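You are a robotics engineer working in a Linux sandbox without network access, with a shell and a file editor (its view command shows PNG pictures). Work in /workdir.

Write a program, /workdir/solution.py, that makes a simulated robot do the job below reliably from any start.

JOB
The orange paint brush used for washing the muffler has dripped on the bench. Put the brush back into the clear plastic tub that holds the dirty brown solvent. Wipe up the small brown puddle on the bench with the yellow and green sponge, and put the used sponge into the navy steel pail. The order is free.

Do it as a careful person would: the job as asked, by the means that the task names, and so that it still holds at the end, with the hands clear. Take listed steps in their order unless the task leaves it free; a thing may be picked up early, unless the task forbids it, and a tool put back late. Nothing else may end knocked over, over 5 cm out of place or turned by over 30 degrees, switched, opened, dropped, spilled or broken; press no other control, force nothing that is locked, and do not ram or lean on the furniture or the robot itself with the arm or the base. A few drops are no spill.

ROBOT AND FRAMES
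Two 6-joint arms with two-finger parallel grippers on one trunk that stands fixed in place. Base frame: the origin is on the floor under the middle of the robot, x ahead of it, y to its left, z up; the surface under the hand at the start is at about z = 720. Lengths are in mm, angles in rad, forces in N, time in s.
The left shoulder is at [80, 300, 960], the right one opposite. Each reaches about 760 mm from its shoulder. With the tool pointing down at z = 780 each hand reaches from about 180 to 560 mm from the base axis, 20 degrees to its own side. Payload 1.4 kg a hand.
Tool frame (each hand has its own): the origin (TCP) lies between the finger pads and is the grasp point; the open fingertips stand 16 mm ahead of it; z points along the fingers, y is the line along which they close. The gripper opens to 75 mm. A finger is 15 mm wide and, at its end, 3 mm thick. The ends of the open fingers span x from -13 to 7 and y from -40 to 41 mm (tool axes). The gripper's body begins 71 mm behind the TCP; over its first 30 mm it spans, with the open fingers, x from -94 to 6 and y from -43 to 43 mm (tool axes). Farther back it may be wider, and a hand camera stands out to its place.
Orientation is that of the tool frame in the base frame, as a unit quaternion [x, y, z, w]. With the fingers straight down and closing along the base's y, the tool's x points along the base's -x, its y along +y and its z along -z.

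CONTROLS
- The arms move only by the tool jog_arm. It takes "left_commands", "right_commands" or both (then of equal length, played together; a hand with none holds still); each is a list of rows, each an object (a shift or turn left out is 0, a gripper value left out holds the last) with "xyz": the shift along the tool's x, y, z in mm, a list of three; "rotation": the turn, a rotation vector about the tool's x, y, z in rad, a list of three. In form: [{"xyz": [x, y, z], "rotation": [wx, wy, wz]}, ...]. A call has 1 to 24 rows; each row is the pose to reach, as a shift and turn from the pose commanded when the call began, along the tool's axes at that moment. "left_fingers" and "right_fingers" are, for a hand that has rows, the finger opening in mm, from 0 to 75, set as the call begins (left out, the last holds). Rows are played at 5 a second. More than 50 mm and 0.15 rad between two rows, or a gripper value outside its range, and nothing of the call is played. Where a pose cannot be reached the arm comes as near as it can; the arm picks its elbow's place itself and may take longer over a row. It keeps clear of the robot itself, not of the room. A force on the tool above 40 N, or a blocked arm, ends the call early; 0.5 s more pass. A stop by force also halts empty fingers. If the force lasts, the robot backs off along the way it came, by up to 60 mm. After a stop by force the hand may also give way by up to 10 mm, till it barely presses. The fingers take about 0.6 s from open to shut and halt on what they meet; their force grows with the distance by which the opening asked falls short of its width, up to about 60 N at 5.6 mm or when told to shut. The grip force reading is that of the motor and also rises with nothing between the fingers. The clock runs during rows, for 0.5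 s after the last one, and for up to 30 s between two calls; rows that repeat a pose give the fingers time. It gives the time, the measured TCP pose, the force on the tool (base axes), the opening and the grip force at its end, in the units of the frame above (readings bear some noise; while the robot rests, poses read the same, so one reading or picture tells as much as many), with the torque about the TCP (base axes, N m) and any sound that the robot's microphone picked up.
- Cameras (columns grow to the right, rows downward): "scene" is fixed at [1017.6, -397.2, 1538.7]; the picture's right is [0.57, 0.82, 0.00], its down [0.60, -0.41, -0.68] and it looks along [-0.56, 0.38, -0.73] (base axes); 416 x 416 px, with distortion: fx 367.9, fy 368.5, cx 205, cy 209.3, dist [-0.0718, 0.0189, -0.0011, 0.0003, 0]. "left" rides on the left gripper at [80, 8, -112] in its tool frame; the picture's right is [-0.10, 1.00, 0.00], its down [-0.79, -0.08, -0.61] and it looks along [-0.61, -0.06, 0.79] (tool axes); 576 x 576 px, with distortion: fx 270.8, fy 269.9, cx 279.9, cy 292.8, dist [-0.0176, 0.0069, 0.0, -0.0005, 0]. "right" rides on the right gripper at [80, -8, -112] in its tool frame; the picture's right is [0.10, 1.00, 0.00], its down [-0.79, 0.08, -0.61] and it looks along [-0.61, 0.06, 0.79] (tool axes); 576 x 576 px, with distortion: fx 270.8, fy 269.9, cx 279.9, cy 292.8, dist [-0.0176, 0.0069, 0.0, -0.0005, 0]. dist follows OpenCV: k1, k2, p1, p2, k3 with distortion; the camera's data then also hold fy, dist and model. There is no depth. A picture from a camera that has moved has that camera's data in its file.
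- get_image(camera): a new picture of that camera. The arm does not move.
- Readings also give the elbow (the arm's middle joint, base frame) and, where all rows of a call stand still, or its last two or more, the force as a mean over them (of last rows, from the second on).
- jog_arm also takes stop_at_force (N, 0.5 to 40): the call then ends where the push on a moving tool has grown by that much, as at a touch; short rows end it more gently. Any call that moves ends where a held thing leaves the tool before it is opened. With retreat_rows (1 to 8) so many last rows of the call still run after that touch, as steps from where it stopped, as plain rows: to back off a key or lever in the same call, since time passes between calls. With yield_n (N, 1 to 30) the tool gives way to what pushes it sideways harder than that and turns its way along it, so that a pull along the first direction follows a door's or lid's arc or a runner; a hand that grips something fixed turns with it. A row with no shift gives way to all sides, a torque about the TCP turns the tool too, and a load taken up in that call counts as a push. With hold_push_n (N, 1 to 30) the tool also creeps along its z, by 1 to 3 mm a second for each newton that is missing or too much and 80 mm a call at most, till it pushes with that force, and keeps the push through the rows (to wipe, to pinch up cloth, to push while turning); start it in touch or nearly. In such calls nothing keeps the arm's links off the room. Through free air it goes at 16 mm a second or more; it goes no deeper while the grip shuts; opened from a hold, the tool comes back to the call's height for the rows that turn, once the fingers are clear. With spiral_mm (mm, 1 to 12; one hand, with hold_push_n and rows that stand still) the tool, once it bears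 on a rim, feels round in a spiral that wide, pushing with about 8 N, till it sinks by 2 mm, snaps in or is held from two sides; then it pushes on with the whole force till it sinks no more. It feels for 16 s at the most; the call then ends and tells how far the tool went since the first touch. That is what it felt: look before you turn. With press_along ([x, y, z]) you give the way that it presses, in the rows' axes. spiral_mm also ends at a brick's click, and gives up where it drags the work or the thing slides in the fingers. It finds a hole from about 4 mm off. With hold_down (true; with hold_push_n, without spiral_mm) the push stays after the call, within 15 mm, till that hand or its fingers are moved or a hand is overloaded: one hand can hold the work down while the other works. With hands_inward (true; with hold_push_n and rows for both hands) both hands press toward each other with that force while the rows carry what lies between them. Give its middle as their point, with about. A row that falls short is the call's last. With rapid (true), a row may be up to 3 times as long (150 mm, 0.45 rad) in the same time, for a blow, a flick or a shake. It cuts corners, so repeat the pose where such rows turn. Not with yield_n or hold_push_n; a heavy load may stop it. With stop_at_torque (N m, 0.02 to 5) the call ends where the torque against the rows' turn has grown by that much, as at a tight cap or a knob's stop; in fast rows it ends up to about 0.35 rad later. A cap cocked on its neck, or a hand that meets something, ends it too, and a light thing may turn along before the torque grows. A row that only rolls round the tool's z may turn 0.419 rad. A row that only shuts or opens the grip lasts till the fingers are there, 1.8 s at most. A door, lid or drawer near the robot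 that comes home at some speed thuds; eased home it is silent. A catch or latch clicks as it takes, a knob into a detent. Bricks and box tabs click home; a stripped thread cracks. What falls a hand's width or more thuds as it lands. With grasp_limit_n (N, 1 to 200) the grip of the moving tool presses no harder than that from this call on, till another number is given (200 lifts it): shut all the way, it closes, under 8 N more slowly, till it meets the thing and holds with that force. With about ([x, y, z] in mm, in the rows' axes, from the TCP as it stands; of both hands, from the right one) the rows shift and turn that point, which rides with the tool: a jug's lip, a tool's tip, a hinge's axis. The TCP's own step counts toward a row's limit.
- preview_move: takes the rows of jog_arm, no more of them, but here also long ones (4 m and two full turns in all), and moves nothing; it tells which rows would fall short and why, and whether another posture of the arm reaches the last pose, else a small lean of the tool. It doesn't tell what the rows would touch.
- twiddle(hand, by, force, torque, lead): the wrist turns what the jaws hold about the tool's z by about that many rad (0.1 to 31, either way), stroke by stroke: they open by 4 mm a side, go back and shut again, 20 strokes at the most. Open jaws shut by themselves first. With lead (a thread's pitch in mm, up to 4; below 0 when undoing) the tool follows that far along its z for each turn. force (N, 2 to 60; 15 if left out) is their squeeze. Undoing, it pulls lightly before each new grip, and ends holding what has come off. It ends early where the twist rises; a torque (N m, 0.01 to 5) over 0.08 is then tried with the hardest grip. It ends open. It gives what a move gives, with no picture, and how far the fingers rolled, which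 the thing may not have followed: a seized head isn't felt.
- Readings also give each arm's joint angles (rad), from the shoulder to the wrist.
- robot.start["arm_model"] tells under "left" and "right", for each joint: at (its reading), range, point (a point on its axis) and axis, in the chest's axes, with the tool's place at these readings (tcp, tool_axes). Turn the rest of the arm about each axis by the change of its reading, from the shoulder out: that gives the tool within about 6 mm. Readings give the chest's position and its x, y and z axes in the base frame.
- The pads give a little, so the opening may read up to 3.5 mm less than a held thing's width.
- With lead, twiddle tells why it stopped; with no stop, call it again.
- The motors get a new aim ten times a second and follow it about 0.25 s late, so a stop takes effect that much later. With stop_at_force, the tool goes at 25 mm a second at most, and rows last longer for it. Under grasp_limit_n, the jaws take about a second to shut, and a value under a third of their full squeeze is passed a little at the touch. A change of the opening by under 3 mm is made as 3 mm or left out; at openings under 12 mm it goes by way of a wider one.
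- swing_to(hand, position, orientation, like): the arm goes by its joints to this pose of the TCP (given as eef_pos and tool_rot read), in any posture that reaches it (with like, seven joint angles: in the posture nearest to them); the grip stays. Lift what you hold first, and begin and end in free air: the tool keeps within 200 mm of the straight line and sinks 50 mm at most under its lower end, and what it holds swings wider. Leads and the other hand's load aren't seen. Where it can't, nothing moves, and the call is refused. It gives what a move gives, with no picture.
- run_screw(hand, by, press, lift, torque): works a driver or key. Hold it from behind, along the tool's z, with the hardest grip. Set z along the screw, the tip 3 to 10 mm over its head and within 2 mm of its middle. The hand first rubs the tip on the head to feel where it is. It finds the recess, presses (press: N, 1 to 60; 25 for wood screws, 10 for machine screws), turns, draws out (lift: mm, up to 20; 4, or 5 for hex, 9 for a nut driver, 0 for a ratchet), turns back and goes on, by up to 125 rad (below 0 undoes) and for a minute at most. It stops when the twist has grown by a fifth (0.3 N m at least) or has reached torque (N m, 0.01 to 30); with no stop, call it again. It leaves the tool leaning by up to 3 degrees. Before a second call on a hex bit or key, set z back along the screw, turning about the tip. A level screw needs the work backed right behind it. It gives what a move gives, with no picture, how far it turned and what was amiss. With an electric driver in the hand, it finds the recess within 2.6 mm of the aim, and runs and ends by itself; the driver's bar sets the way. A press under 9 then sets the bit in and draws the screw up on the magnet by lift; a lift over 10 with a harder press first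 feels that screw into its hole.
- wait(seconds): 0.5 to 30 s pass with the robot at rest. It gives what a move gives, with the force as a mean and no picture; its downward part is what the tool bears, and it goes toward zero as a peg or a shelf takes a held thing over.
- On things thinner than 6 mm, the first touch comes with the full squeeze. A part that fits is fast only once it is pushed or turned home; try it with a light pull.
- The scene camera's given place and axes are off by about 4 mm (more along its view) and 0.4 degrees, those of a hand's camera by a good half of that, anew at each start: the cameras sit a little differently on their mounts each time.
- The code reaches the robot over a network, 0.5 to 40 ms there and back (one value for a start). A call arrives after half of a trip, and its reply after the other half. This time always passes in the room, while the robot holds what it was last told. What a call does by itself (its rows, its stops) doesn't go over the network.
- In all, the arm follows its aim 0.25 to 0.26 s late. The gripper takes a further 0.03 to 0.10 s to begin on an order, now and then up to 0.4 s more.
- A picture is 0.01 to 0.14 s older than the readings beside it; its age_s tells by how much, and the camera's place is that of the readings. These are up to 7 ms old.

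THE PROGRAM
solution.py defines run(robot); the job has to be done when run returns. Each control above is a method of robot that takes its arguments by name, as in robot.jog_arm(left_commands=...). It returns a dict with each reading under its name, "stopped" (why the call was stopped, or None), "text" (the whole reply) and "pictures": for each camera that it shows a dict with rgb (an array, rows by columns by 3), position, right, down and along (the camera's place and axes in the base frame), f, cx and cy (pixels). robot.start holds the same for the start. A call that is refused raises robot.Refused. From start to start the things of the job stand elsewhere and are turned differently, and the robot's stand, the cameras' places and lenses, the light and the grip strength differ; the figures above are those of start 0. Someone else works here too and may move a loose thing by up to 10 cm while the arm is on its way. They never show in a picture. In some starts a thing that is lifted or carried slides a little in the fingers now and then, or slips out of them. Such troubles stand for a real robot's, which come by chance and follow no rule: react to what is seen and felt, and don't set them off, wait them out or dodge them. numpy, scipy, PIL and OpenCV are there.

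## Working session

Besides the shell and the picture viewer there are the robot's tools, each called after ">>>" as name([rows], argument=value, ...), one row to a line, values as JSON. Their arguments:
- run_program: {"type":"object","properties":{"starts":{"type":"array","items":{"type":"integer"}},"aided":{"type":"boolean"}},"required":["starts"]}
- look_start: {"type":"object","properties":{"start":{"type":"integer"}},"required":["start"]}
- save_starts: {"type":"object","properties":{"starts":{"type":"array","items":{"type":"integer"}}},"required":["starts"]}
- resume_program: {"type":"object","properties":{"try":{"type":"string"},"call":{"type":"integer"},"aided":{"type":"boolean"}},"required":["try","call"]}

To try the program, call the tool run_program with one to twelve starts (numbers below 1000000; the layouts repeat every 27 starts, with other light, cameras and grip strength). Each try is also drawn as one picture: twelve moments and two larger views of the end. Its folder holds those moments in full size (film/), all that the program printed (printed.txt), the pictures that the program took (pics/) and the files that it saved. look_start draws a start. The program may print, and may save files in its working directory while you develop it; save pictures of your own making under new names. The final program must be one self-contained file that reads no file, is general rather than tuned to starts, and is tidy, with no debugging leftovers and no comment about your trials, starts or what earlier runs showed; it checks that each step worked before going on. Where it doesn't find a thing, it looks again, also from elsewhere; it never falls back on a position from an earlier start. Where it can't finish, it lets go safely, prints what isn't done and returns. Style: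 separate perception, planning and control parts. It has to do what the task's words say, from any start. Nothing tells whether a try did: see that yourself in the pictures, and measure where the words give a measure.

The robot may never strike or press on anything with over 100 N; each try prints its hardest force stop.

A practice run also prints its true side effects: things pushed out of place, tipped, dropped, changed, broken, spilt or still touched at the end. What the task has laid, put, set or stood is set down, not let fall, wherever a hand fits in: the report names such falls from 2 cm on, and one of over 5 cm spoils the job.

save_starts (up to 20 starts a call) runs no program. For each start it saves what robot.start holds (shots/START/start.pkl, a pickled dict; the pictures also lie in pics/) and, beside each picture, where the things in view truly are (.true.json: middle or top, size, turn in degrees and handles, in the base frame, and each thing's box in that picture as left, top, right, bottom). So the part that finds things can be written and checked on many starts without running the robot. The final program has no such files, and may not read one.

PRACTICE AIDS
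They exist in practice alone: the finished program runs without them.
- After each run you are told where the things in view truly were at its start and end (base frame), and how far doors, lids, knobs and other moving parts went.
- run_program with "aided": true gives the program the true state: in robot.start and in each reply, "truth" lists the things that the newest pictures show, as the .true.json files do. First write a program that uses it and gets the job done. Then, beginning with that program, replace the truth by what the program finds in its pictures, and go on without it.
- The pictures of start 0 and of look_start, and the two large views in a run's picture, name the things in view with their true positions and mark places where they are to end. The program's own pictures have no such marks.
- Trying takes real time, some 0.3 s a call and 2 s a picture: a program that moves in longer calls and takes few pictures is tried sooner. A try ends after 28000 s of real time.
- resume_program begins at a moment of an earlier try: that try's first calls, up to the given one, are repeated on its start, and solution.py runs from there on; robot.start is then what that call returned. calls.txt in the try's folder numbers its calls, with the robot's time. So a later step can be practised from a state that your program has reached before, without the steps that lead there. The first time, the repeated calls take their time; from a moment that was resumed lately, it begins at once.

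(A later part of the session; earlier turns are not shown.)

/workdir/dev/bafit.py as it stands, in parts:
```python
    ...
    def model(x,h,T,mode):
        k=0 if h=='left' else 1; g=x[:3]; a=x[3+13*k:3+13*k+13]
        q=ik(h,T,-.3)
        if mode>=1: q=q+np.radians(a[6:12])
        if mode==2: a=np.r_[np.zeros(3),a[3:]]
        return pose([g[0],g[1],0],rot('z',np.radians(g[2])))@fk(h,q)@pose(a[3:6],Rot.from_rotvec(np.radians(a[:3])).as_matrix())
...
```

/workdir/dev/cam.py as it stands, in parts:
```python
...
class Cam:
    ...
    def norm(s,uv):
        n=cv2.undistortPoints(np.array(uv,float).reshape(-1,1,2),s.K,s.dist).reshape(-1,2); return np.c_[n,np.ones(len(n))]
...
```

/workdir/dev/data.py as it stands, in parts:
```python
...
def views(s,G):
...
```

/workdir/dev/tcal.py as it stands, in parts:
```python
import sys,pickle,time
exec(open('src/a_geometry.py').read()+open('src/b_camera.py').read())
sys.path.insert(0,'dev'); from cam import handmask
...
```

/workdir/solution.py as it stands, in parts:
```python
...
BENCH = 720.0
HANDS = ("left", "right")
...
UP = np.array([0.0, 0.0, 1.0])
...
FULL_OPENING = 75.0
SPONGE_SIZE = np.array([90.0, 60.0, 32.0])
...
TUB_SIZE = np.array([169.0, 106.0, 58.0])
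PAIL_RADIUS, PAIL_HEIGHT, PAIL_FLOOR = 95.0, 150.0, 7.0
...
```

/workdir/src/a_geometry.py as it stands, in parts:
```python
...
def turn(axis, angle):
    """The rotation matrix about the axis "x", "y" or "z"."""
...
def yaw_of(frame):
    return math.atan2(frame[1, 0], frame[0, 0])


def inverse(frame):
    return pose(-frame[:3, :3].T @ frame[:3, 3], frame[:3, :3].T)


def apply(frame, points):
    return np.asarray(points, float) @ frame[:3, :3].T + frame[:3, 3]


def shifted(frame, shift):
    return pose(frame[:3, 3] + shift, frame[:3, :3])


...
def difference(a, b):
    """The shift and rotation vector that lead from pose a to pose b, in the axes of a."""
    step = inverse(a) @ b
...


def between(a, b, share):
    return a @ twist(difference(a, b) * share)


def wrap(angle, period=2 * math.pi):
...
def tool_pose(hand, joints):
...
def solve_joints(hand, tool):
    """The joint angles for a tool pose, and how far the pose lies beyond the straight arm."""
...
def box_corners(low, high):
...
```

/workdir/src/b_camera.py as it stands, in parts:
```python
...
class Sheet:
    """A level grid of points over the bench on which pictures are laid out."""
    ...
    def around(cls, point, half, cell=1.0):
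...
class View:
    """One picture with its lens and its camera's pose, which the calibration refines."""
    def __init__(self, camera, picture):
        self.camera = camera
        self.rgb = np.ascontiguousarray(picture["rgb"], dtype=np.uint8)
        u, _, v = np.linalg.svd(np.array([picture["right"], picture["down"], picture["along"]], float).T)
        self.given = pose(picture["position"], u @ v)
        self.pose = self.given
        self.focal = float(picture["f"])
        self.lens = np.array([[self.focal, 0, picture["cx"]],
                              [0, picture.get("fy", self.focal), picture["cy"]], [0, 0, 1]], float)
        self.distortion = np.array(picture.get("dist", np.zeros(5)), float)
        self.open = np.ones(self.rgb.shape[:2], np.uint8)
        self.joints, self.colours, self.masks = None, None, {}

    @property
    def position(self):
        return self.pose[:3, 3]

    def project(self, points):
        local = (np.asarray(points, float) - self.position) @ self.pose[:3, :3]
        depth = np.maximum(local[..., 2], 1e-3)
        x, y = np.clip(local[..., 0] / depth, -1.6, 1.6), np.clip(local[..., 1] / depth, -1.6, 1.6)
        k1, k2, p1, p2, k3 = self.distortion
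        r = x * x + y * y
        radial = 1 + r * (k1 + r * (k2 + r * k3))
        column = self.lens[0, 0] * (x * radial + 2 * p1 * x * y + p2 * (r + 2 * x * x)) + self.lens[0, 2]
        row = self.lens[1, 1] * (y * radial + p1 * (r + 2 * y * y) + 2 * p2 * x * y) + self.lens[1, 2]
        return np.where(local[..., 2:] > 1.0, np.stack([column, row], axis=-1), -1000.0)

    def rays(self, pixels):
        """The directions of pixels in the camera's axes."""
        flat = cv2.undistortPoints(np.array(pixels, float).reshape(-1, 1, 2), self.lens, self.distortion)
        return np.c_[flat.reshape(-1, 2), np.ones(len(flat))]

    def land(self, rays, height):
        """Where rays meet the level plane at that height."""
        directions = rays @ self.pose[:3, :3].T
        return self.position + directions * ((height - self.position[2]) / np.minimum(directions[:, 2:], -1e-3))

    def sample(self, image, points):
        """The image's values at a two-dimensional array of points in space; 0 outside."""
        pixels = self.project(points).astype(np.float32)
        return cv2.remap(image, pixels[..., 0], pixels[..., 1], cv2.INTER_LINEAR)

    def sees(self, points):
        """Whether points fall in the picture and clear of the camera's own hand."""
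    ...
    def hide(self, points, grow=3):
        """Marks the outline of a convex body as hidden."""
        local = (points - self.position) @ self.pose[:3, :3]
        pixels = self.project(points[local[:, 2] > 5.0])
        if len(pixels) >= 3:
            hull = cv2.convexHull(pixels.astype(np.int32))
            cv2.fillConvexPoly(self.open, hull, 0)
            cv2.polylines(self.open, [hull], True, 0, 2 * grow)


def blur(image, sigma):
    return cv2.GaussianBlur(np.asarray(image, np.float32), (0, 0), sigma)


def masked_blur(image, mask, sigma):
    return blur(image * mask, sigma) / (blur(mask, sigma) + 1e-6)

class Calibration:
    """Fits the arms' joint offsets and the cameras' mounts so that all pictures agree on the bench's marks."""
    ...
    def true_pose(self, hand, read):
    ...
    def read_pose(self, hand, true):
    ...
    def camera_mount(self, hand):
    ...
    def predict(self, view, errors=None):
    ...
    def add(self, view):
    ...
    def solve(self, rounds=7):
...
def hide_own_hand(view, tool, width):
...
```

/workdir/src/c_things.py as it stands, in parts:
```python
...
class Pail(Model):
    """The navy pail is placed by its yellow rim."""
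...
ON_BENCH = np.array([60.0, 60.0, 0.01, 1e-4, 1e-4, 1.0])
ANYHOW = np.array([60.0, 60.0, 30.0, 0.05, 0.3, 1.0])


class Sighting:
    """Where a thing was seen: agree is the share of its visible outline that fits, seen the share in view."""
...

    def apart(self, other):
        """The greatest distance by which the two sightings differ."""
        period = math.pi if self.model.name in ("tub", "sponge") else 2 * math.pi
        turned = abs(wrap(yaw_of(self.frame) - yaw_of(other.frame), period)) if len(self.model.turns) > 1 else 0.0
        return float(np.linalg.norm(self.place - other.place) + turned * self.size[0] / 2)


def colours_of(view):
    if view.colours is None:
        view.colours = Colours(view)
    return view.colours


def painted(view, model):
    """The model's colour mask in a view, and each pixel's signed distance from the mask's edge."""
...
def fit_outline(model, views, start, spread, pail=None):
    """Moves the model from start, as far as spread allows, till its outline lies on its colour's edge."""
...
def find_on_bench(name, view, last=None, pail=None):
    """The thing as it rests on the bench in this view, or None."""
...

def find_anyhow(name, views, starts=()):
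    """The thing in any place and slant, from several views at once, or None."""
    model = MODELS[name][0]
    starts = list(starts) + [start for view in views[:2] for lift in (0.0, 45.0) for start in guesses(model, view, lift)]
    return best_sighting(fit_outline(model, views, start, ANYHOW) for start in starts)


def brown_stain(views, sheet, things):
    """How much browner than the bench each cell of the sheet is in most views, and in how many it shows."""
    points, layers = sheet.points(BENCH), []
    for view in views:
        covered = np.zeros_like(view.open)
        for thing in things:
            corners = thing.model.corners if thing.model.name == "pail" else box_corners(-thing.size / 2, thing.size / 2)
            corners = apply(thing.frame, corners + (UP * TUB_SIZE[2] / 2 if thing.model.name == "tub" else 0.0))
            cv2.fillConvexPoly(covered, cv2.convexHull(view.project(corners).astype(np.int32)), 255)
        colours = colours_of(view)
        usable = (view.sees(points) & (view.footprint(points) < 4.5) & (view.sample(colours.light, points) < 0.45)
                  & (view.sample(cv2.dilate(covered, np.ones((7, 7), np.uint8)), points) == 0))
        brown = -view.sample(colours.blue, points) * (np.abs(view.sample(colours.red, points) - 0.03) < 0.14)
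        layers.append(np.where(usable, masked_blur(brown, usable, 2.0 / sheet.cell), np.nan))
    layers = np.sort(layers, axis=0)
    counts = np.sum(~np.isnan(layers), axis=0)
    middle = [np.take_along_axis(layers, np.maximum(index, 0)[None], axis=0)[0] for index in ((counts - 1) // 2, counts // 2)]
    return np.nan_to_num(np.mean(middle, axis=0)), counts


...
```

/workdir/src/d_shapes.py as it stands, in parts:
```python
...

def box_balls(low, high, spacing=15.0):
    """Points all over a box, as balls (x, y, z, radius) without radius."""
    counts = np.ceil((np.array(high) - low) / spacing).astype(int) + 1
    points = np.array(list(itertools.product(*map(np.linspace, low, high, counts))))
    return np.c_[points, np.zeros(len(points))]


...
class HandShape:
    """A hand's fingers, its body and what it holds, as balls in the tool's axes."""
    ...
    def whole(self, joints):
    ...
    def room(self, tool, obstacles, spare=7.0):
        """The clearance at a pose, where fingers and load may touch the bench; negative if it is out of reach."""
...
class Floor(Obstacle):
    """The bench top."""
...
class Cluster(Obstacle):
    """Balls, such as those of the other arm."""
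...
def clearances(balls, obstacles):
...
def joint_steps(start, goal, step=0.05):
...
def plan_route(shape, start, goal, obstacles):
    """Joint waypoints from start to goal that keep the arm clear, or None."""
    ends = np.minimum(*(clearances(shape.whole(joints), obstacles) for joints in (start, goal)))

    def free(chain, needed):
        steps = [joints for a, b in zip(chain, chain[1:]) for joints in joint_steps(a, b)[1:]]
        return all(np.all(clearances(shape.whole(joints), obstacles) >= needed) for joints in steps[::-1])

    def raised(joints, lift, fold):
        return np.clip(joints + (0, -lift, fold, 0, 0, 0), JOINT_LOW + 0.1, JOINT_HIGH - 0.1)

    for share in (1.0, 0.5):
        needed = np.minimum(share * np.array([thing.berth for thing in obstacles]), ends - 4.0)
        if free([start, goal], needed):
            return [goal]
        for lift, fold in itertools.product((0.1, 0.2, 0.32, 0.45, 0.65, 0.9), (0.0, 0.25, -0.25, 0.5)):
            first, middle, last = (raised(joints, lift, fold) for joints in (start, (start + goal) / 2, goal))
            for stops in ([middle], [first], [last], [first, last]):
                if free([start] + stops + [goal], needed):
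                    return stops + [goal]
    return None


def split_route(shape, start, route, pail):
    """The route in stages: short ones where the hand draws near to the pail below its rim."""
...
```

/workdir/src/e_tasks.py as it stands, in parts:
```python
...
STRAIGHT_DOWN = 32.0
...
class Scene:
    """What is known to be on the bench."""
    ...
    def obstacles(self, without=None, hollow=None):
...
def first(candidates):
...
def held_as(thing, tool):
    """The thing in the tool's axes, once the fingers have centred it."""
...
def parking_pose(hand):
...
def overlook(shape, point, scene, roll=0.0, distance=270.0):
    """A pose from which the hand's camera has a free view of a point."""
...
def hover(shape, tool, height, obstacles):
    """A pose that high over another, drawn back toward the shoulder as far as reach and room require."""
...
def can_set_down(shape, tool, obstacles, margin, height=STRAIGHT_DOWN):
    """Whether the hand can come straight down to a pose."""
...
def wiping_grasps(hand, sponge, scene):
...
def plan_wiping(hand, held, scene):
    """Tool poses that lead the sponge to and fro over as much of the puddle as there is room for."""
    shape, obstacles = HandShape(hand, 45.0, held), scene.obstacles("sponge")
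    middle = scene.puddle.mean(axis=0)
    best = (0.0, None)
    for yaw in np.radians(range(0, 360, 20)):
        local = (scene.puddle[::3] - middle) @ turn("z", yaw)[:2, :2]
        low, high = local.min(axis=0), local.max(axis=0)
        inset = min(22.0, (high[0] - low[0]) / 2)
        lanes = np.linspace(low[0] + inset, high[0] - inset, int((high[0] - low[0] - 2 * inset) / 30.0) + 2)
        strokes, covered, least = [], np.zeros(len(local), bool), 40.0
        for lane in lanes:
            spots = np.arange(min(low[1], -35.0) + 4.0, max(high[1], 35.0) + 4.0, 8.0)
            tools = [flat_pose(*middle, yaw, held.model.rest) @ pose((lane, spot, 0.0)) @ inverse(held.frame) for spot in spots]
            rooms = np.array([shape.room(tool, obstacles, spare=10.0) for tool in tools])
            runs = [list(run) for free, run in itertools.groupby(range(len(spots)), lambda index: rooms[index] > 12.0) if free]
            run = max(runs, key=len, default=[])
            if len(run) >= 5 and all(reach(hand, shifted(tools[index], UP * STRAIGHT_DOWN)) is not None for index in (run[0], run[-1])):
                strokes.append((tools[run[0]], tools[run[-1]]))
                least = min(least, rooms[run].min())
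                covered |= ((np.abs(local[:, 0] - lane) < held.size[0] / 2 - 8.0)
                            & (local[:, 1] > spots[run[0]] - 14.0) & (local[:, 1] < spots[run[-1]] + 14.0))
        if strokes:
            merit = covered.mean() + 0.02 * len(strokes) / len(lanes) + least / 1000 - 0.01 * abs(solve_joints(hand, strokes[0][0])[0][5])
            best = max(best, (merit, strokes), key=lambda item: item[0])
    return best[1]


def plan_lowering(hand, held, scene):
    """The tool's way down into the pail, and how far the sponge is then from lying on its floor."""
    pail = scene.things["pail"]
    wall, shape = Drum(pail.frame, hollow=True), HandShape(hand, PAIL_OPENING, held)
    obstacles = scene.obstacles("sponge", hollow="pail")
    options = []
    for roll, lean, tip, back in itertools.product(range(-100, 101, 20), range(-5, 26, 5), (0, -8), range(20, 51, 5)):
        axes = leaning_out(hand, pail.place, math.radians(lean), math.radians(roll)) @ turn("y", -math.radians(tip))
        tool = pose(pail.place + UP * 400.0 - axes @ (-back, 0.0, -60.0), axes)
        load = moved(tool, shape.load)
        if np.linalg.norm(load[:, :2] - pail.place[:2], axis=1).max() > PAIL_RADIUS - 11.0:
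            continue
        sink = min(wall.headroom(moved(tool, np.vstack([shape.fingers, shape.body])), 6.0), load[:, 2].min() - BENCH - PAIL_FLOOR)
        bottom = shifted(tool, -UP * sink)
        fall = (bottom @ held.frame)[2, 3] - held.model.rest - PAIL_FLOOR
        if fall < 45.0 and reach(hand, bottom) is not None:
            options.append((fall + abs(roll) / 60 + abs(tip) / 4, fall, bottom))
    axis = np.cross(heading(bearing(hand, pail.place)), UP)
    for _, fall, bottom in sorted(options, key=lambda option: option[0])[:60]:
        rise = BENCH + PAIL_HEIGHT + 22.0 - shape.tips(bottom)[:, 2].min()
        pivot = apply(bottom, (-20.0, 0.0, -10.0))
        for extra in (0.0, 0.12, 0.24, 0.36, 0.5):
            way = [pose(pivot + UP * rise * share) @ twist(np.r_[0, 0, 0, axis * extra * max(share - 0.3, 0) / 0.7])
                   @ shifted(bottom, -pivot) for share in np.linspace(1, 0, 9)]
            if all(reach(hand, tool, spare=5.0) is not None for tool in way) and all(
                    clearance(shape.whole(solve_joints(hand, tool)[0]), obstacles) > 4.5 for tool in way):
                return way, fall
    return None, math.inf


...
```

View /workdir/start0/pics/000_scene.png

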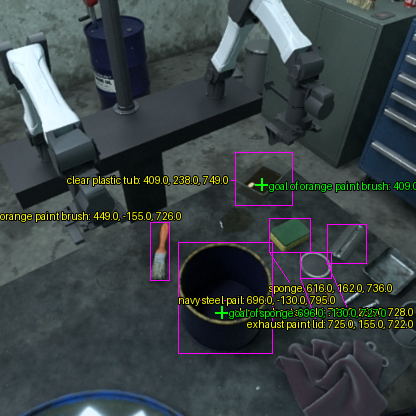

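```bash
cd /workdir && python - <<'E'
import re
p='src/b_camera.py'; s=open(p).read()
s=s.replace('''            cv2.polylines(self.open, [hull], True, 0, 2 * grow)
''','''            cv2.polylines(self.open, [hull], True, 0, 2 * grow)

    def hide_balls(self, balls):
        """Marks balls (x, y, z, radius) as hidden."""
        depths = (balls[:, :3] - self.position) @ self.pose[:3, 2]
        for pixel, depth, radius in zip(self.project(balls[:, :3]), depths, balls[:, 3]):
            if depth > 40.0:
                cv2.circle(self.open, (int(pixel[0]), int(pixel[1])), int(self.focal * (radius + 8.0) / depth), 0, -1)
''')
s=s.replace("self.joints, self.colours, self.masks = None, None, {}","self.joints, self.colours, self.masks, self.found = None, None, {}, {}")
open(p,'w').write(s)

p='src/c_things.py'; s=open(p).read()
old=s[s.index('    def apart(self, other):'):s.index('def colours_of')]
s=s.replace(old,'''    @property
    def corners(self):
        """The corners of the whole thing."""
        if self.model.name == "pail":
            return apply(self.frame, Pail.corners)
        lift = UP * self.size[2] / 2 if self.model.name == "tub" else 0.0
        return apply(self.frame, box_corners(-self.size / 2, self.size / 2) + lift)

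    def turn_to(self, other):
        period = math.pi if self.model.name in ("tub", "sponge") else 2 * math.pi
        return wrap(yaw_of(other.frame) - yaw_of(self.frame), period) if len(self.model.turns) > 1 else 0.0

    def apart(self, other):
        """The greatest distance by which the two sightings differ."""
        return float(np.linalg.norm(self.place - other.place) + abs(self.turn_to(other)) * self.size[0] / 2)

    def motion_to(self, other):
        """The level motion that takes the thing from this sighting to the other."""
        return pose(other.place, turn("z", self.turn_to(other))) @ pose(-self.place)


''')
s=s.replace('''            corners = thing.model.corners if thing.model.name == "pail" else box_corners(-thing.size / 2, thing.size / 2)
            corners = apply(thing.frame, corners + (UP * TUB_SIZE[2] / 2 if thing.model.name == "tub" else 0.0))
            cv2.fillConvexPoly(covered, cv2.convexHull(view.project(corners).astype(np.int32)), 255)
''','''            cv2.fillConvexPoly(covered, cv2.convexHull(view.project(thing.corners).astype(np.int32)), 255)
''')
s=s.replace('''ANYHOW = np.array([60.0, 60.0, 30.0, 0.05, 0.3, 1.0])
''','''ANYHOW = np.array([60.0, 60.0, 30.0, 0.05, 0.3, 1.0])
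IN_HAND = np.array([12.0, 3.0, 3.0, 0.03, 0.25, 0.06])
''')
s=s.replace('''def find_anyhow(''','''def find_near(view, expected, spread, pail=None):
    """The thing close to where it is expected, even if much of it is hidden, or None."""
    found = fit_outline(expected.model, [view], expected.frame, spread, pail)
    if found is not None and found.agree > 0.7 and found.seen > 0.35 and found.error < 9.0:
        return found if np.linalg.norm(found.place - expected.place) < 20.0 else None
    return None


def find_anyhow(''')
s=s.replace('''def brown_stain(''','''def sponge_in_pail(view, pail):
    """Whether the sponge's colours show on the pail's floor."""
    sheet = Sheet.around(pail.place, PAIL_RADIUS, 3.0)
    points = sheet.points(BENCH + SPONGE_SIZE[2])
    within = np.linalg.norm(points[..., :2] - pail.place[:2], axis=-1) < PAIL_RADIUS - 10.0
    mouth = points + (view.position - points) * (BENCH + PAIL_HEIGHT - points[..., 2:]) / (view.position[2] - points[..., 2:])
    within &= (np.linalg.norm(mouth[..., :2] - pail.place[:2], axis=-1) < PAIL_RADIUS - 10.0) & view.sees(points)
    return np.sum(within & (view.sample(painted(view, MODELS["sponge"][0])[0], points) > 0)) * sheet.cell ** 2 > 800.0


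def brown_stain(''')
open(p,'w').write(s)

p='src/d_shapes.py'; s=open(p).read()
s=s.replace('''    ends = np.minimum(*(clearances(shape.whole(joints), obstacles) for joints in (start, goal)))

    def free(chain, needed):
        steps = [joints for a, b in zip(chain, chain[1:]) for joints in joint_steps(a, b)[1:]]
        return all(np.all(clearances(shape.whole(joints), obstacles) >= needed) for joints in steps[::-1])
''','''    def room(joints):
        return clearances(shape.whole(joints) - (0.0, 0.0, SAG, 0.0), obstacles)

    def free(chain, needed):
        steps = [joints for a, b in zip(chain, chain[1:]) for joints in joint_steps(a, b)[1:]]
        return all(np.all(room(joints) >= needed) for joints in steps[::-1])
''')
s=s.replace('''    for share in (1.0, 0.5):
        needed''','''    ends = np.minimum(room(start), room(goal))
    for share in (1.0, 0.5):
        needed''')
s=s.replace('''def box_balls(''','''SAG = 10.0


def box_balls(''',1)
open(p,'w').write(s)

p='src/e_tasks.py'; s=open(p).read()
s=s.replace('''    """Tool poses that lead the sponge to and fro over as much of the puddle as there is room for."""''','''    """Strokes that lead the sponge over as much of the puddle as there is room for, and the points they cover."""''')
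s=s.replace('''    best = (0.0, None)
''','''    best = (0.0, [], np.zeros(len(scene.puddle), bool))
''')
s=s.replace("local = (scene.puddle[::3] - middle)","local = (scene.puddle - middle)")
s=s.replace("best = max(best, (merit, strokes), key=lambda item: item[0])\n    return best[1]","best = max(best, (merit, strokes, covered), key=lambda item: item[0])\n    return best[1:]")
s=s.replace('''def plan_lowering(''','''def sponge_for_wiping(sponge, scene):
    """The grasp of either hand that best joins ease with a free run over the puddle, or None."""
    options = sorted((grasp for hand in HANDS for grasp in itertools.islice(wiping_grasps(hand, sponge, scene), 3)),
                     key=lambda grasp: grasp.cost)
    best = (math.inf, None)
    for grasp in options:
        if grasp.cost < best[0] - 0.5:
            missed = 1.0 - plan_wiping(grasp.hand, grasp.held, scene)[1].mean()
            best = min(best, (grasp.cost + min(20.0 * missed, 2.5), grasp), key=lambda item: item[0])
    return best[1]


def plan_lowering(''')
open(p,'w').write(s)
E
cat > src/f_control.py <<'E'
# ======================================================================================
# Control: the arms and the cameras
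# ======================================================================================

class Setback(Exception):
    """A step has not worked out. The job then looks again and makes a new plan."""


def read_tool(reading, hand):
    return pose(reading[hand + "_eef_pos"], Rotation.from_quat(reading[hand + "_tool_rot"]).as_matrix())


class Arm:
    """One arm. It is given true poses and turns them into the rows that its motors need."""

    MOST_ROWS = 24
    EMPTY_WIDTH = 4.0

    def __init__(self, robot, hand, calibration):
        self.robot, self.hand, self.calibration = robot, hand, calibration
        self.reading = robot.start
        self.command = read_tool(self.reading, hand)
        self.opening, self.held = FULL_OPENING, None

    @property
    def pose(self):
        return self.calibration.true_pose(self.hand, read_tool(self.reading, self.hand))

    @property
    def aim(self):
        return self.calibration.true_pose(self.hand, self.command)

    @property
    def joints(self):
        return solve_joints(self.hand, self.aim)[0]

    @property
    def width(self):
        return float(self.reading[self.hand + "_width"])

    @property
    def shape(self):
        return HandShape(self.hand, max(self.width, self.opening), self.held)

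    @property
    def balls(self):
        return self.shape.whole(solve_joints(self.hand, self.pose)[0])

    def play(self, poses, **options):
        """Goes through closely spaced poses."""
        goals = [self.calibration.read_pose(self.hand, tool) for tool in poses]
        for start in range(0, len(goals), self.MOST_ROWS):
            part = goals[start:start + self.MOST_ROWS]
            steps = [difference(self.command, goal) for goal in part]
            rows = [{"xyz": step[:3].tolist(), "rotation": step[3:].tolist()} for step in steps]
            self.reading = self.robot.jog_arm(**{self.hand + "_commands": rows}, **options)
            stopped = self.reading["stopped"]
            self.command = read_tool(self.reading, self.hand) if stopped else part[-1]
            if stopped or self.held is not None and self.width < self.EMPTY_WIDTH:
                raise Setback(f"the {self.hand} arm stopped: {stopped or 'its fingers are empty'}")

    def slide(self, *goals, step=16.0):
        """Goes in straight lines through the goals."""
        poses, last = [], self.aim
        for goal in goals:
            way = difference(last, goal)
            count = int(max(np.linalg.norm(way[:3]) / step, np.linalg.norm(way[3:]) / (step * 0.004))) + 1
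            poses += [between(last, goal, share) for share in np.linspace(0, 1, count + 1)[1:]]
            last = goal
        self.play(poses + [last])

    def nudge(self, shift, step=16.0):
        self.slide(shifted(self.aim, shift), step=step)

    def swing(self, waypoints):
        """Goes through joint waypoints, more gently with a load."""
        step = 32.0 if self.held is None else 22.0
        chain = [self.joints] + list(waypoints)
        fine = [tool_pose(self.hand, joints) for a, b in zip(chain, chain[1:]) for joints in joint_steps(a, b, 0.006)]
        poses = [self.aim]
        for tool, following in zip(fine, fine[1:]):
            way = difference(poses[-1], following)
            if np.linalg.norm(way[:3]) > step or np.linalg.norm(way[3:]) > step * 0.004:
                poses.append(tool)
        self.play(poses[1:] + [fine[-1]] * 2)

    def miss(self, goal):
        return goal[:3, 3] - self.pose[:3, 3]

    def settle(self, goal, tolerance=2.0, along=(1.0, 1.0, 1.0), most=25.0):
        """Makes up for the distance by which the soft joints have come to rest off the goal."""
        for _ in range(3):
            miss = self.miss(goal) * along
            size = np.linalg.norm(miss)
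            if size < tolerance or most < tolerance:
                break
            self.nudge(miss * min(1.0, most / size))
            most -= size

    def fingers(self, opening, force=200.0):
        self.opening = float(opening)
        self.play([self.aim] * 3, grasp_limit_n=force, **{self.hand + "_fingers": self.opening})

    def open_to(self, opening):
        self.held = None
        if opening != self.opening:
            self.fingers(opening)

    @contextlib.contextmanager
    def lowered(self, goal, press=0.0):
        """Comes straight down to a goal, aiming press beyond it, and goes straight up again whatever happens."""
        top = self.aim[2, 3]
        try:
            self.nudge(UP * (self.miss(goal)[2] - press), step=8.0)
            if self.miss(goal)[2] < -12.0:
                raise Setback(f"the {self.hand} hand has met something on its way down")
            yield
        finally:
            self.nudge(UP * (top + SAG - self.aim[2, 3]), step=10.0)


class Lookout:
    """Takes pictures, places them by the calibration and keeps the scene up to date with them."""

    def __init__(self, robot, calibration, arms, scene):
        self.robot, self.calibration, self.arms, self.scene = robot, calibration, arms, scene
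        self.views = []
        for camera in ("scene",) + HANDS:
            self._place(View(camera, robot.start["pictures"][camera]), True)
        for view in self.views:
            self._study(view)

    def look(self, camera):
        view = View(camera, self.robot.get_image(camera=camera)["pictures"][camera])
        self._place(view, camera in HANDS)
        self._study(view)
        return view

    def review(self):
        """Goes over all pictures again with what the calibration has learned since."""
        for view in self.views:
            self._study(view)

    def _place(self, view, calibrate):
        if view.camera in HANDS:
            tool = view.given @ inverse(self.calibration.mounts[view.camera])
            view.joints = solve_joints(view.camera, tool)[0]
            hide_own_hand(view, tool, self.arms[view.camera].width)
        view.pose = self.calibration.predict(view)
        for hand, arm in self.arms.items():
            if hand != view.camera:
                view.hide_balls(arm.balls)
        if calibrate:
            self.calibration.add(view)
            self.calibration.solve()
        self.views.append(view)

    def _study(self, view):
        arm = self.arms.get(view.camera)
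        if arm is not None and arm.held is not None:
            self._study_load(view, arm)
        view.found = {}
        things = self.scene.things
        for name in (name for name in MODELS if name not in self.scene.taken):
            last, pail = things.get(name), things.get("pail") if name != "pail" else None
            found = find_on_bench(name, view, last, pail)
            if found is None and last is not None and arm is not None:
                found = find_near(view, last, ON_BENCH, pail)
            if found is not None:
                view.found[name] = found
                self.scene.lost.discard(name)
                if last is None or found.error < last.error + 1.0 or found.apart(last) > 12.0 + 2 * found.error:
                    things[name] = found

    def _study_load(self, view, arm):
        """Sees how the held thing sits in the fingers, then leaves its part of the picture aside."""
        tool = view.pose @ inverse(self.calibration.camera_mount(arm.hand))
        load = Sighting(arm.held.model, tool @ arm.held.frame)
        if load.model.name == "brush":
            load = find_near(view, load, IN_HAND) or load
            arm.held = Sighting(load.model, inverse(tool) @ load.frame)
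        view.hide(load.corners, grow=8)


E
cat > src/g_skills.py <<'E'
# ======================================================================================
# Control: moves made of looks and motions
# ======================================================================================

LEVEL = np.array([1.0, 1.0, 0.0])
GRIP_FORCE = {"brush": 30.0, "sponge": 10.0}
GRIP_WIDTHS = {"brush": (7.0, 32.0), "sponge": (14.0, 66.0)}
WIPING_PRESS, DRAGGING_PRESS = 12.0, 24.0


class Worker:
    """The robot's skills. Each one checks its result and raises Setback if it has failed."""

    def __init__(self, robot):
        start = robot.start
        self.calibration = Calibration(
            {hand: inverse(read_tool(start, hand)) @ View(hand, start["pictures"][hand]).given for hand in HANDS})
        self.arms = {hand: Arm(robot, hand, self.calibration) for hand in HANDS}
        self.scene = Scene()
        self.lookout = Lookout(robot, self.calibration, self.arms, self.scene)

    def holder(self, name):
        return first(arm for arm in self.arms.values() if arm.held is not None and arm.held.model.name == name)

    def travel(self, arm, goal):
        """Goes to a pose in free air, with an eye on the pail where the way leads close by it."""
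        if goal is None:
            raise Setback("there is no room for the hand")
        other = self.arms[opposite(arm.hand)]
        route = plan_route(arm.shape, arm.joints, solve_joints(arm.hand, goal)[0],
                           self.scene.obstacles() + [Floor(), Cluster(other.balls)])
        if route is None:
            raise Setback("there is no free way")
        pail = self.scene.things.get("pail")
        for count, stage in enumerate(split_route(arm.shape, arm.joints, route, pail)):
            if count > 0:
                self.lookout.look("scene")
                if self.scene.things["pail"].apart(pail) > 20.0:
                    raise Setback("the pail has moved")
            arm.swing(stage)
        if np.linalg.norm(arm.miss(goal)) > 35.0:
            arm.command = read_tool(arm.reading, arm.hand)
            raise Setback(f"the {arm.hand} arm has fallen short")

    def park(self, hand):
        arm, goal = self.arms[hand], parking_pose(hand)
        if np.linalg.norm(arm.miss(goal)) > 30.0:
            self.travel(arm, goal)

    def use(self, hand):
        """The arm of that hand, once the other one is out of its way."""
        self.park(opposite(hand))
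        return self.arms[hand]

    def view_from(self, hand, tool):
        self.travel(self.use(hand), tool)
        return self.lookout.look(hand)

    def view_of(self, hand, point, rolls=(0.0,), distance=270.0):
        """Pictures of a point, one for each roll of the hand for which there is room."""
        tools = (overlook(self.arms[hand].shape, point, self.scene, roll, distance) for roll in rolls)
        return [self.view_from(hand, tool) for tool in tools if tool is not None]

    def close_in(self, name, plan):
        """Brings a hand over a thing in steps, until the thing is seen where the plan has it. Returns the move."""
        move, height = None, None
        for _ in range(8):
            if move is None:
                thing, move = self.scene.things[name], plan()
                if move is None:
                    raise Setback(f"there is no way to get at the {name}")
            arm = self.use(move.hand)
            if arm.held is None:
                arm.open_to(move.opening)
            low = shifted(move.tool, UP * move.rise)
            way = difference(arm.aim, low)
            close = height is not None and np.linalg.norm(way[:3]) < 110.0 and np.linalg.norm(way[3:]) < 0.4
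            height = move.rise + (0.0 if close else 50.0)
            self.travel(arm, low if close else hover(arm.shape, low, 50.0, self.scene.obstacles()) if True else low)
            if close:
                arm.settle(low, tolerance=4.0)
            held = arm.held
            seen = self.lookout.look(move.hand).found.get(name)
            if seen is None:
                self.scene.lost.add(name)
                raise Setback(f"the {name} is not where it was")
            if seen.apart(thing) > 6.0 or held is not None and arm.held.apart(held) > 6.0:
                self.scene.things[name], move = seen, None
                continue
            move, thing = move.carried(thing.motion_to(seen)), seen
            if close:
                self.scene.things[name] = seen
                arm.settle(move.tool, tolerance=1.5, along=LEVEL)
                return arm, move
        raise Setback(f"the {name} does not stay in place")

    def take(self, name, plan):
        arm, grasp = self.close_in(name, plan)
        narrowest, widest = GRIP_WIDTHS[name]
        with arm.lowered(grasp.tool, press=4.0 if name == "brush" else 0.0):
            arm.fingers(0.0, GRIP_FORCE[name])
            if not narrowest < arm.width < widest:
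                arm.open_to(grasp.opening)
                self.scene.lost.add(name)
                raise Setback(f"the fingers have missed the {name}")
            arm.held = held_as(self.scene.things.pop(name), arm.pose)
            self.scene.taken.add(name)
        self.lookout.look(arm.hand)
        return arm

    def let_go(self, arm, opening):
        """Opens the fingers and notes where the thing should now lie."""
        thing = Sighting(arm.held.model, arm.pose @ arm.held.frame, error=20.0)
        self.scene.things[thing.model.name] = thing
        self.scene.taken.discard(thing.model.name)
        self.scene.lost.add(thing.model.name)
        arm.open_to(opening)

    def lay(self, arm, tool):
        """Sets the held thing down on the bench."""
        if tool is None:
            raise Setback("there is no place to lay it")
        name, low = arm.held.model.name, shifted(tool, UP * STRAIGHT_DOWN)
        place = tool @ arm.held.frame
        self.use(arm.hand)
        self.travel(arm, low)
        self.lookout.look(arm.hand)
        if not can_set_down(arm.shape, place @ inverse(arm.held.frame), self.scene.obstacles(), 4.0):
            raise Setback("the place is no longer free")
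        arm.settle(low, tolerance=4.0)
        with arm.lowered(place @ inverse(arm.held.frame), press=4.0):
            self.let_go(arm, OPENING[name])
        self.rise(arm)
        self.lookout.look(arm.hand)

    def rise(self, arm):
        above = hover(arm.shape, arm.aim, 45.0, self.scene.obstacles())
        if above is not None:
            arm.slide(above)
E
```

```text
(no output)
```

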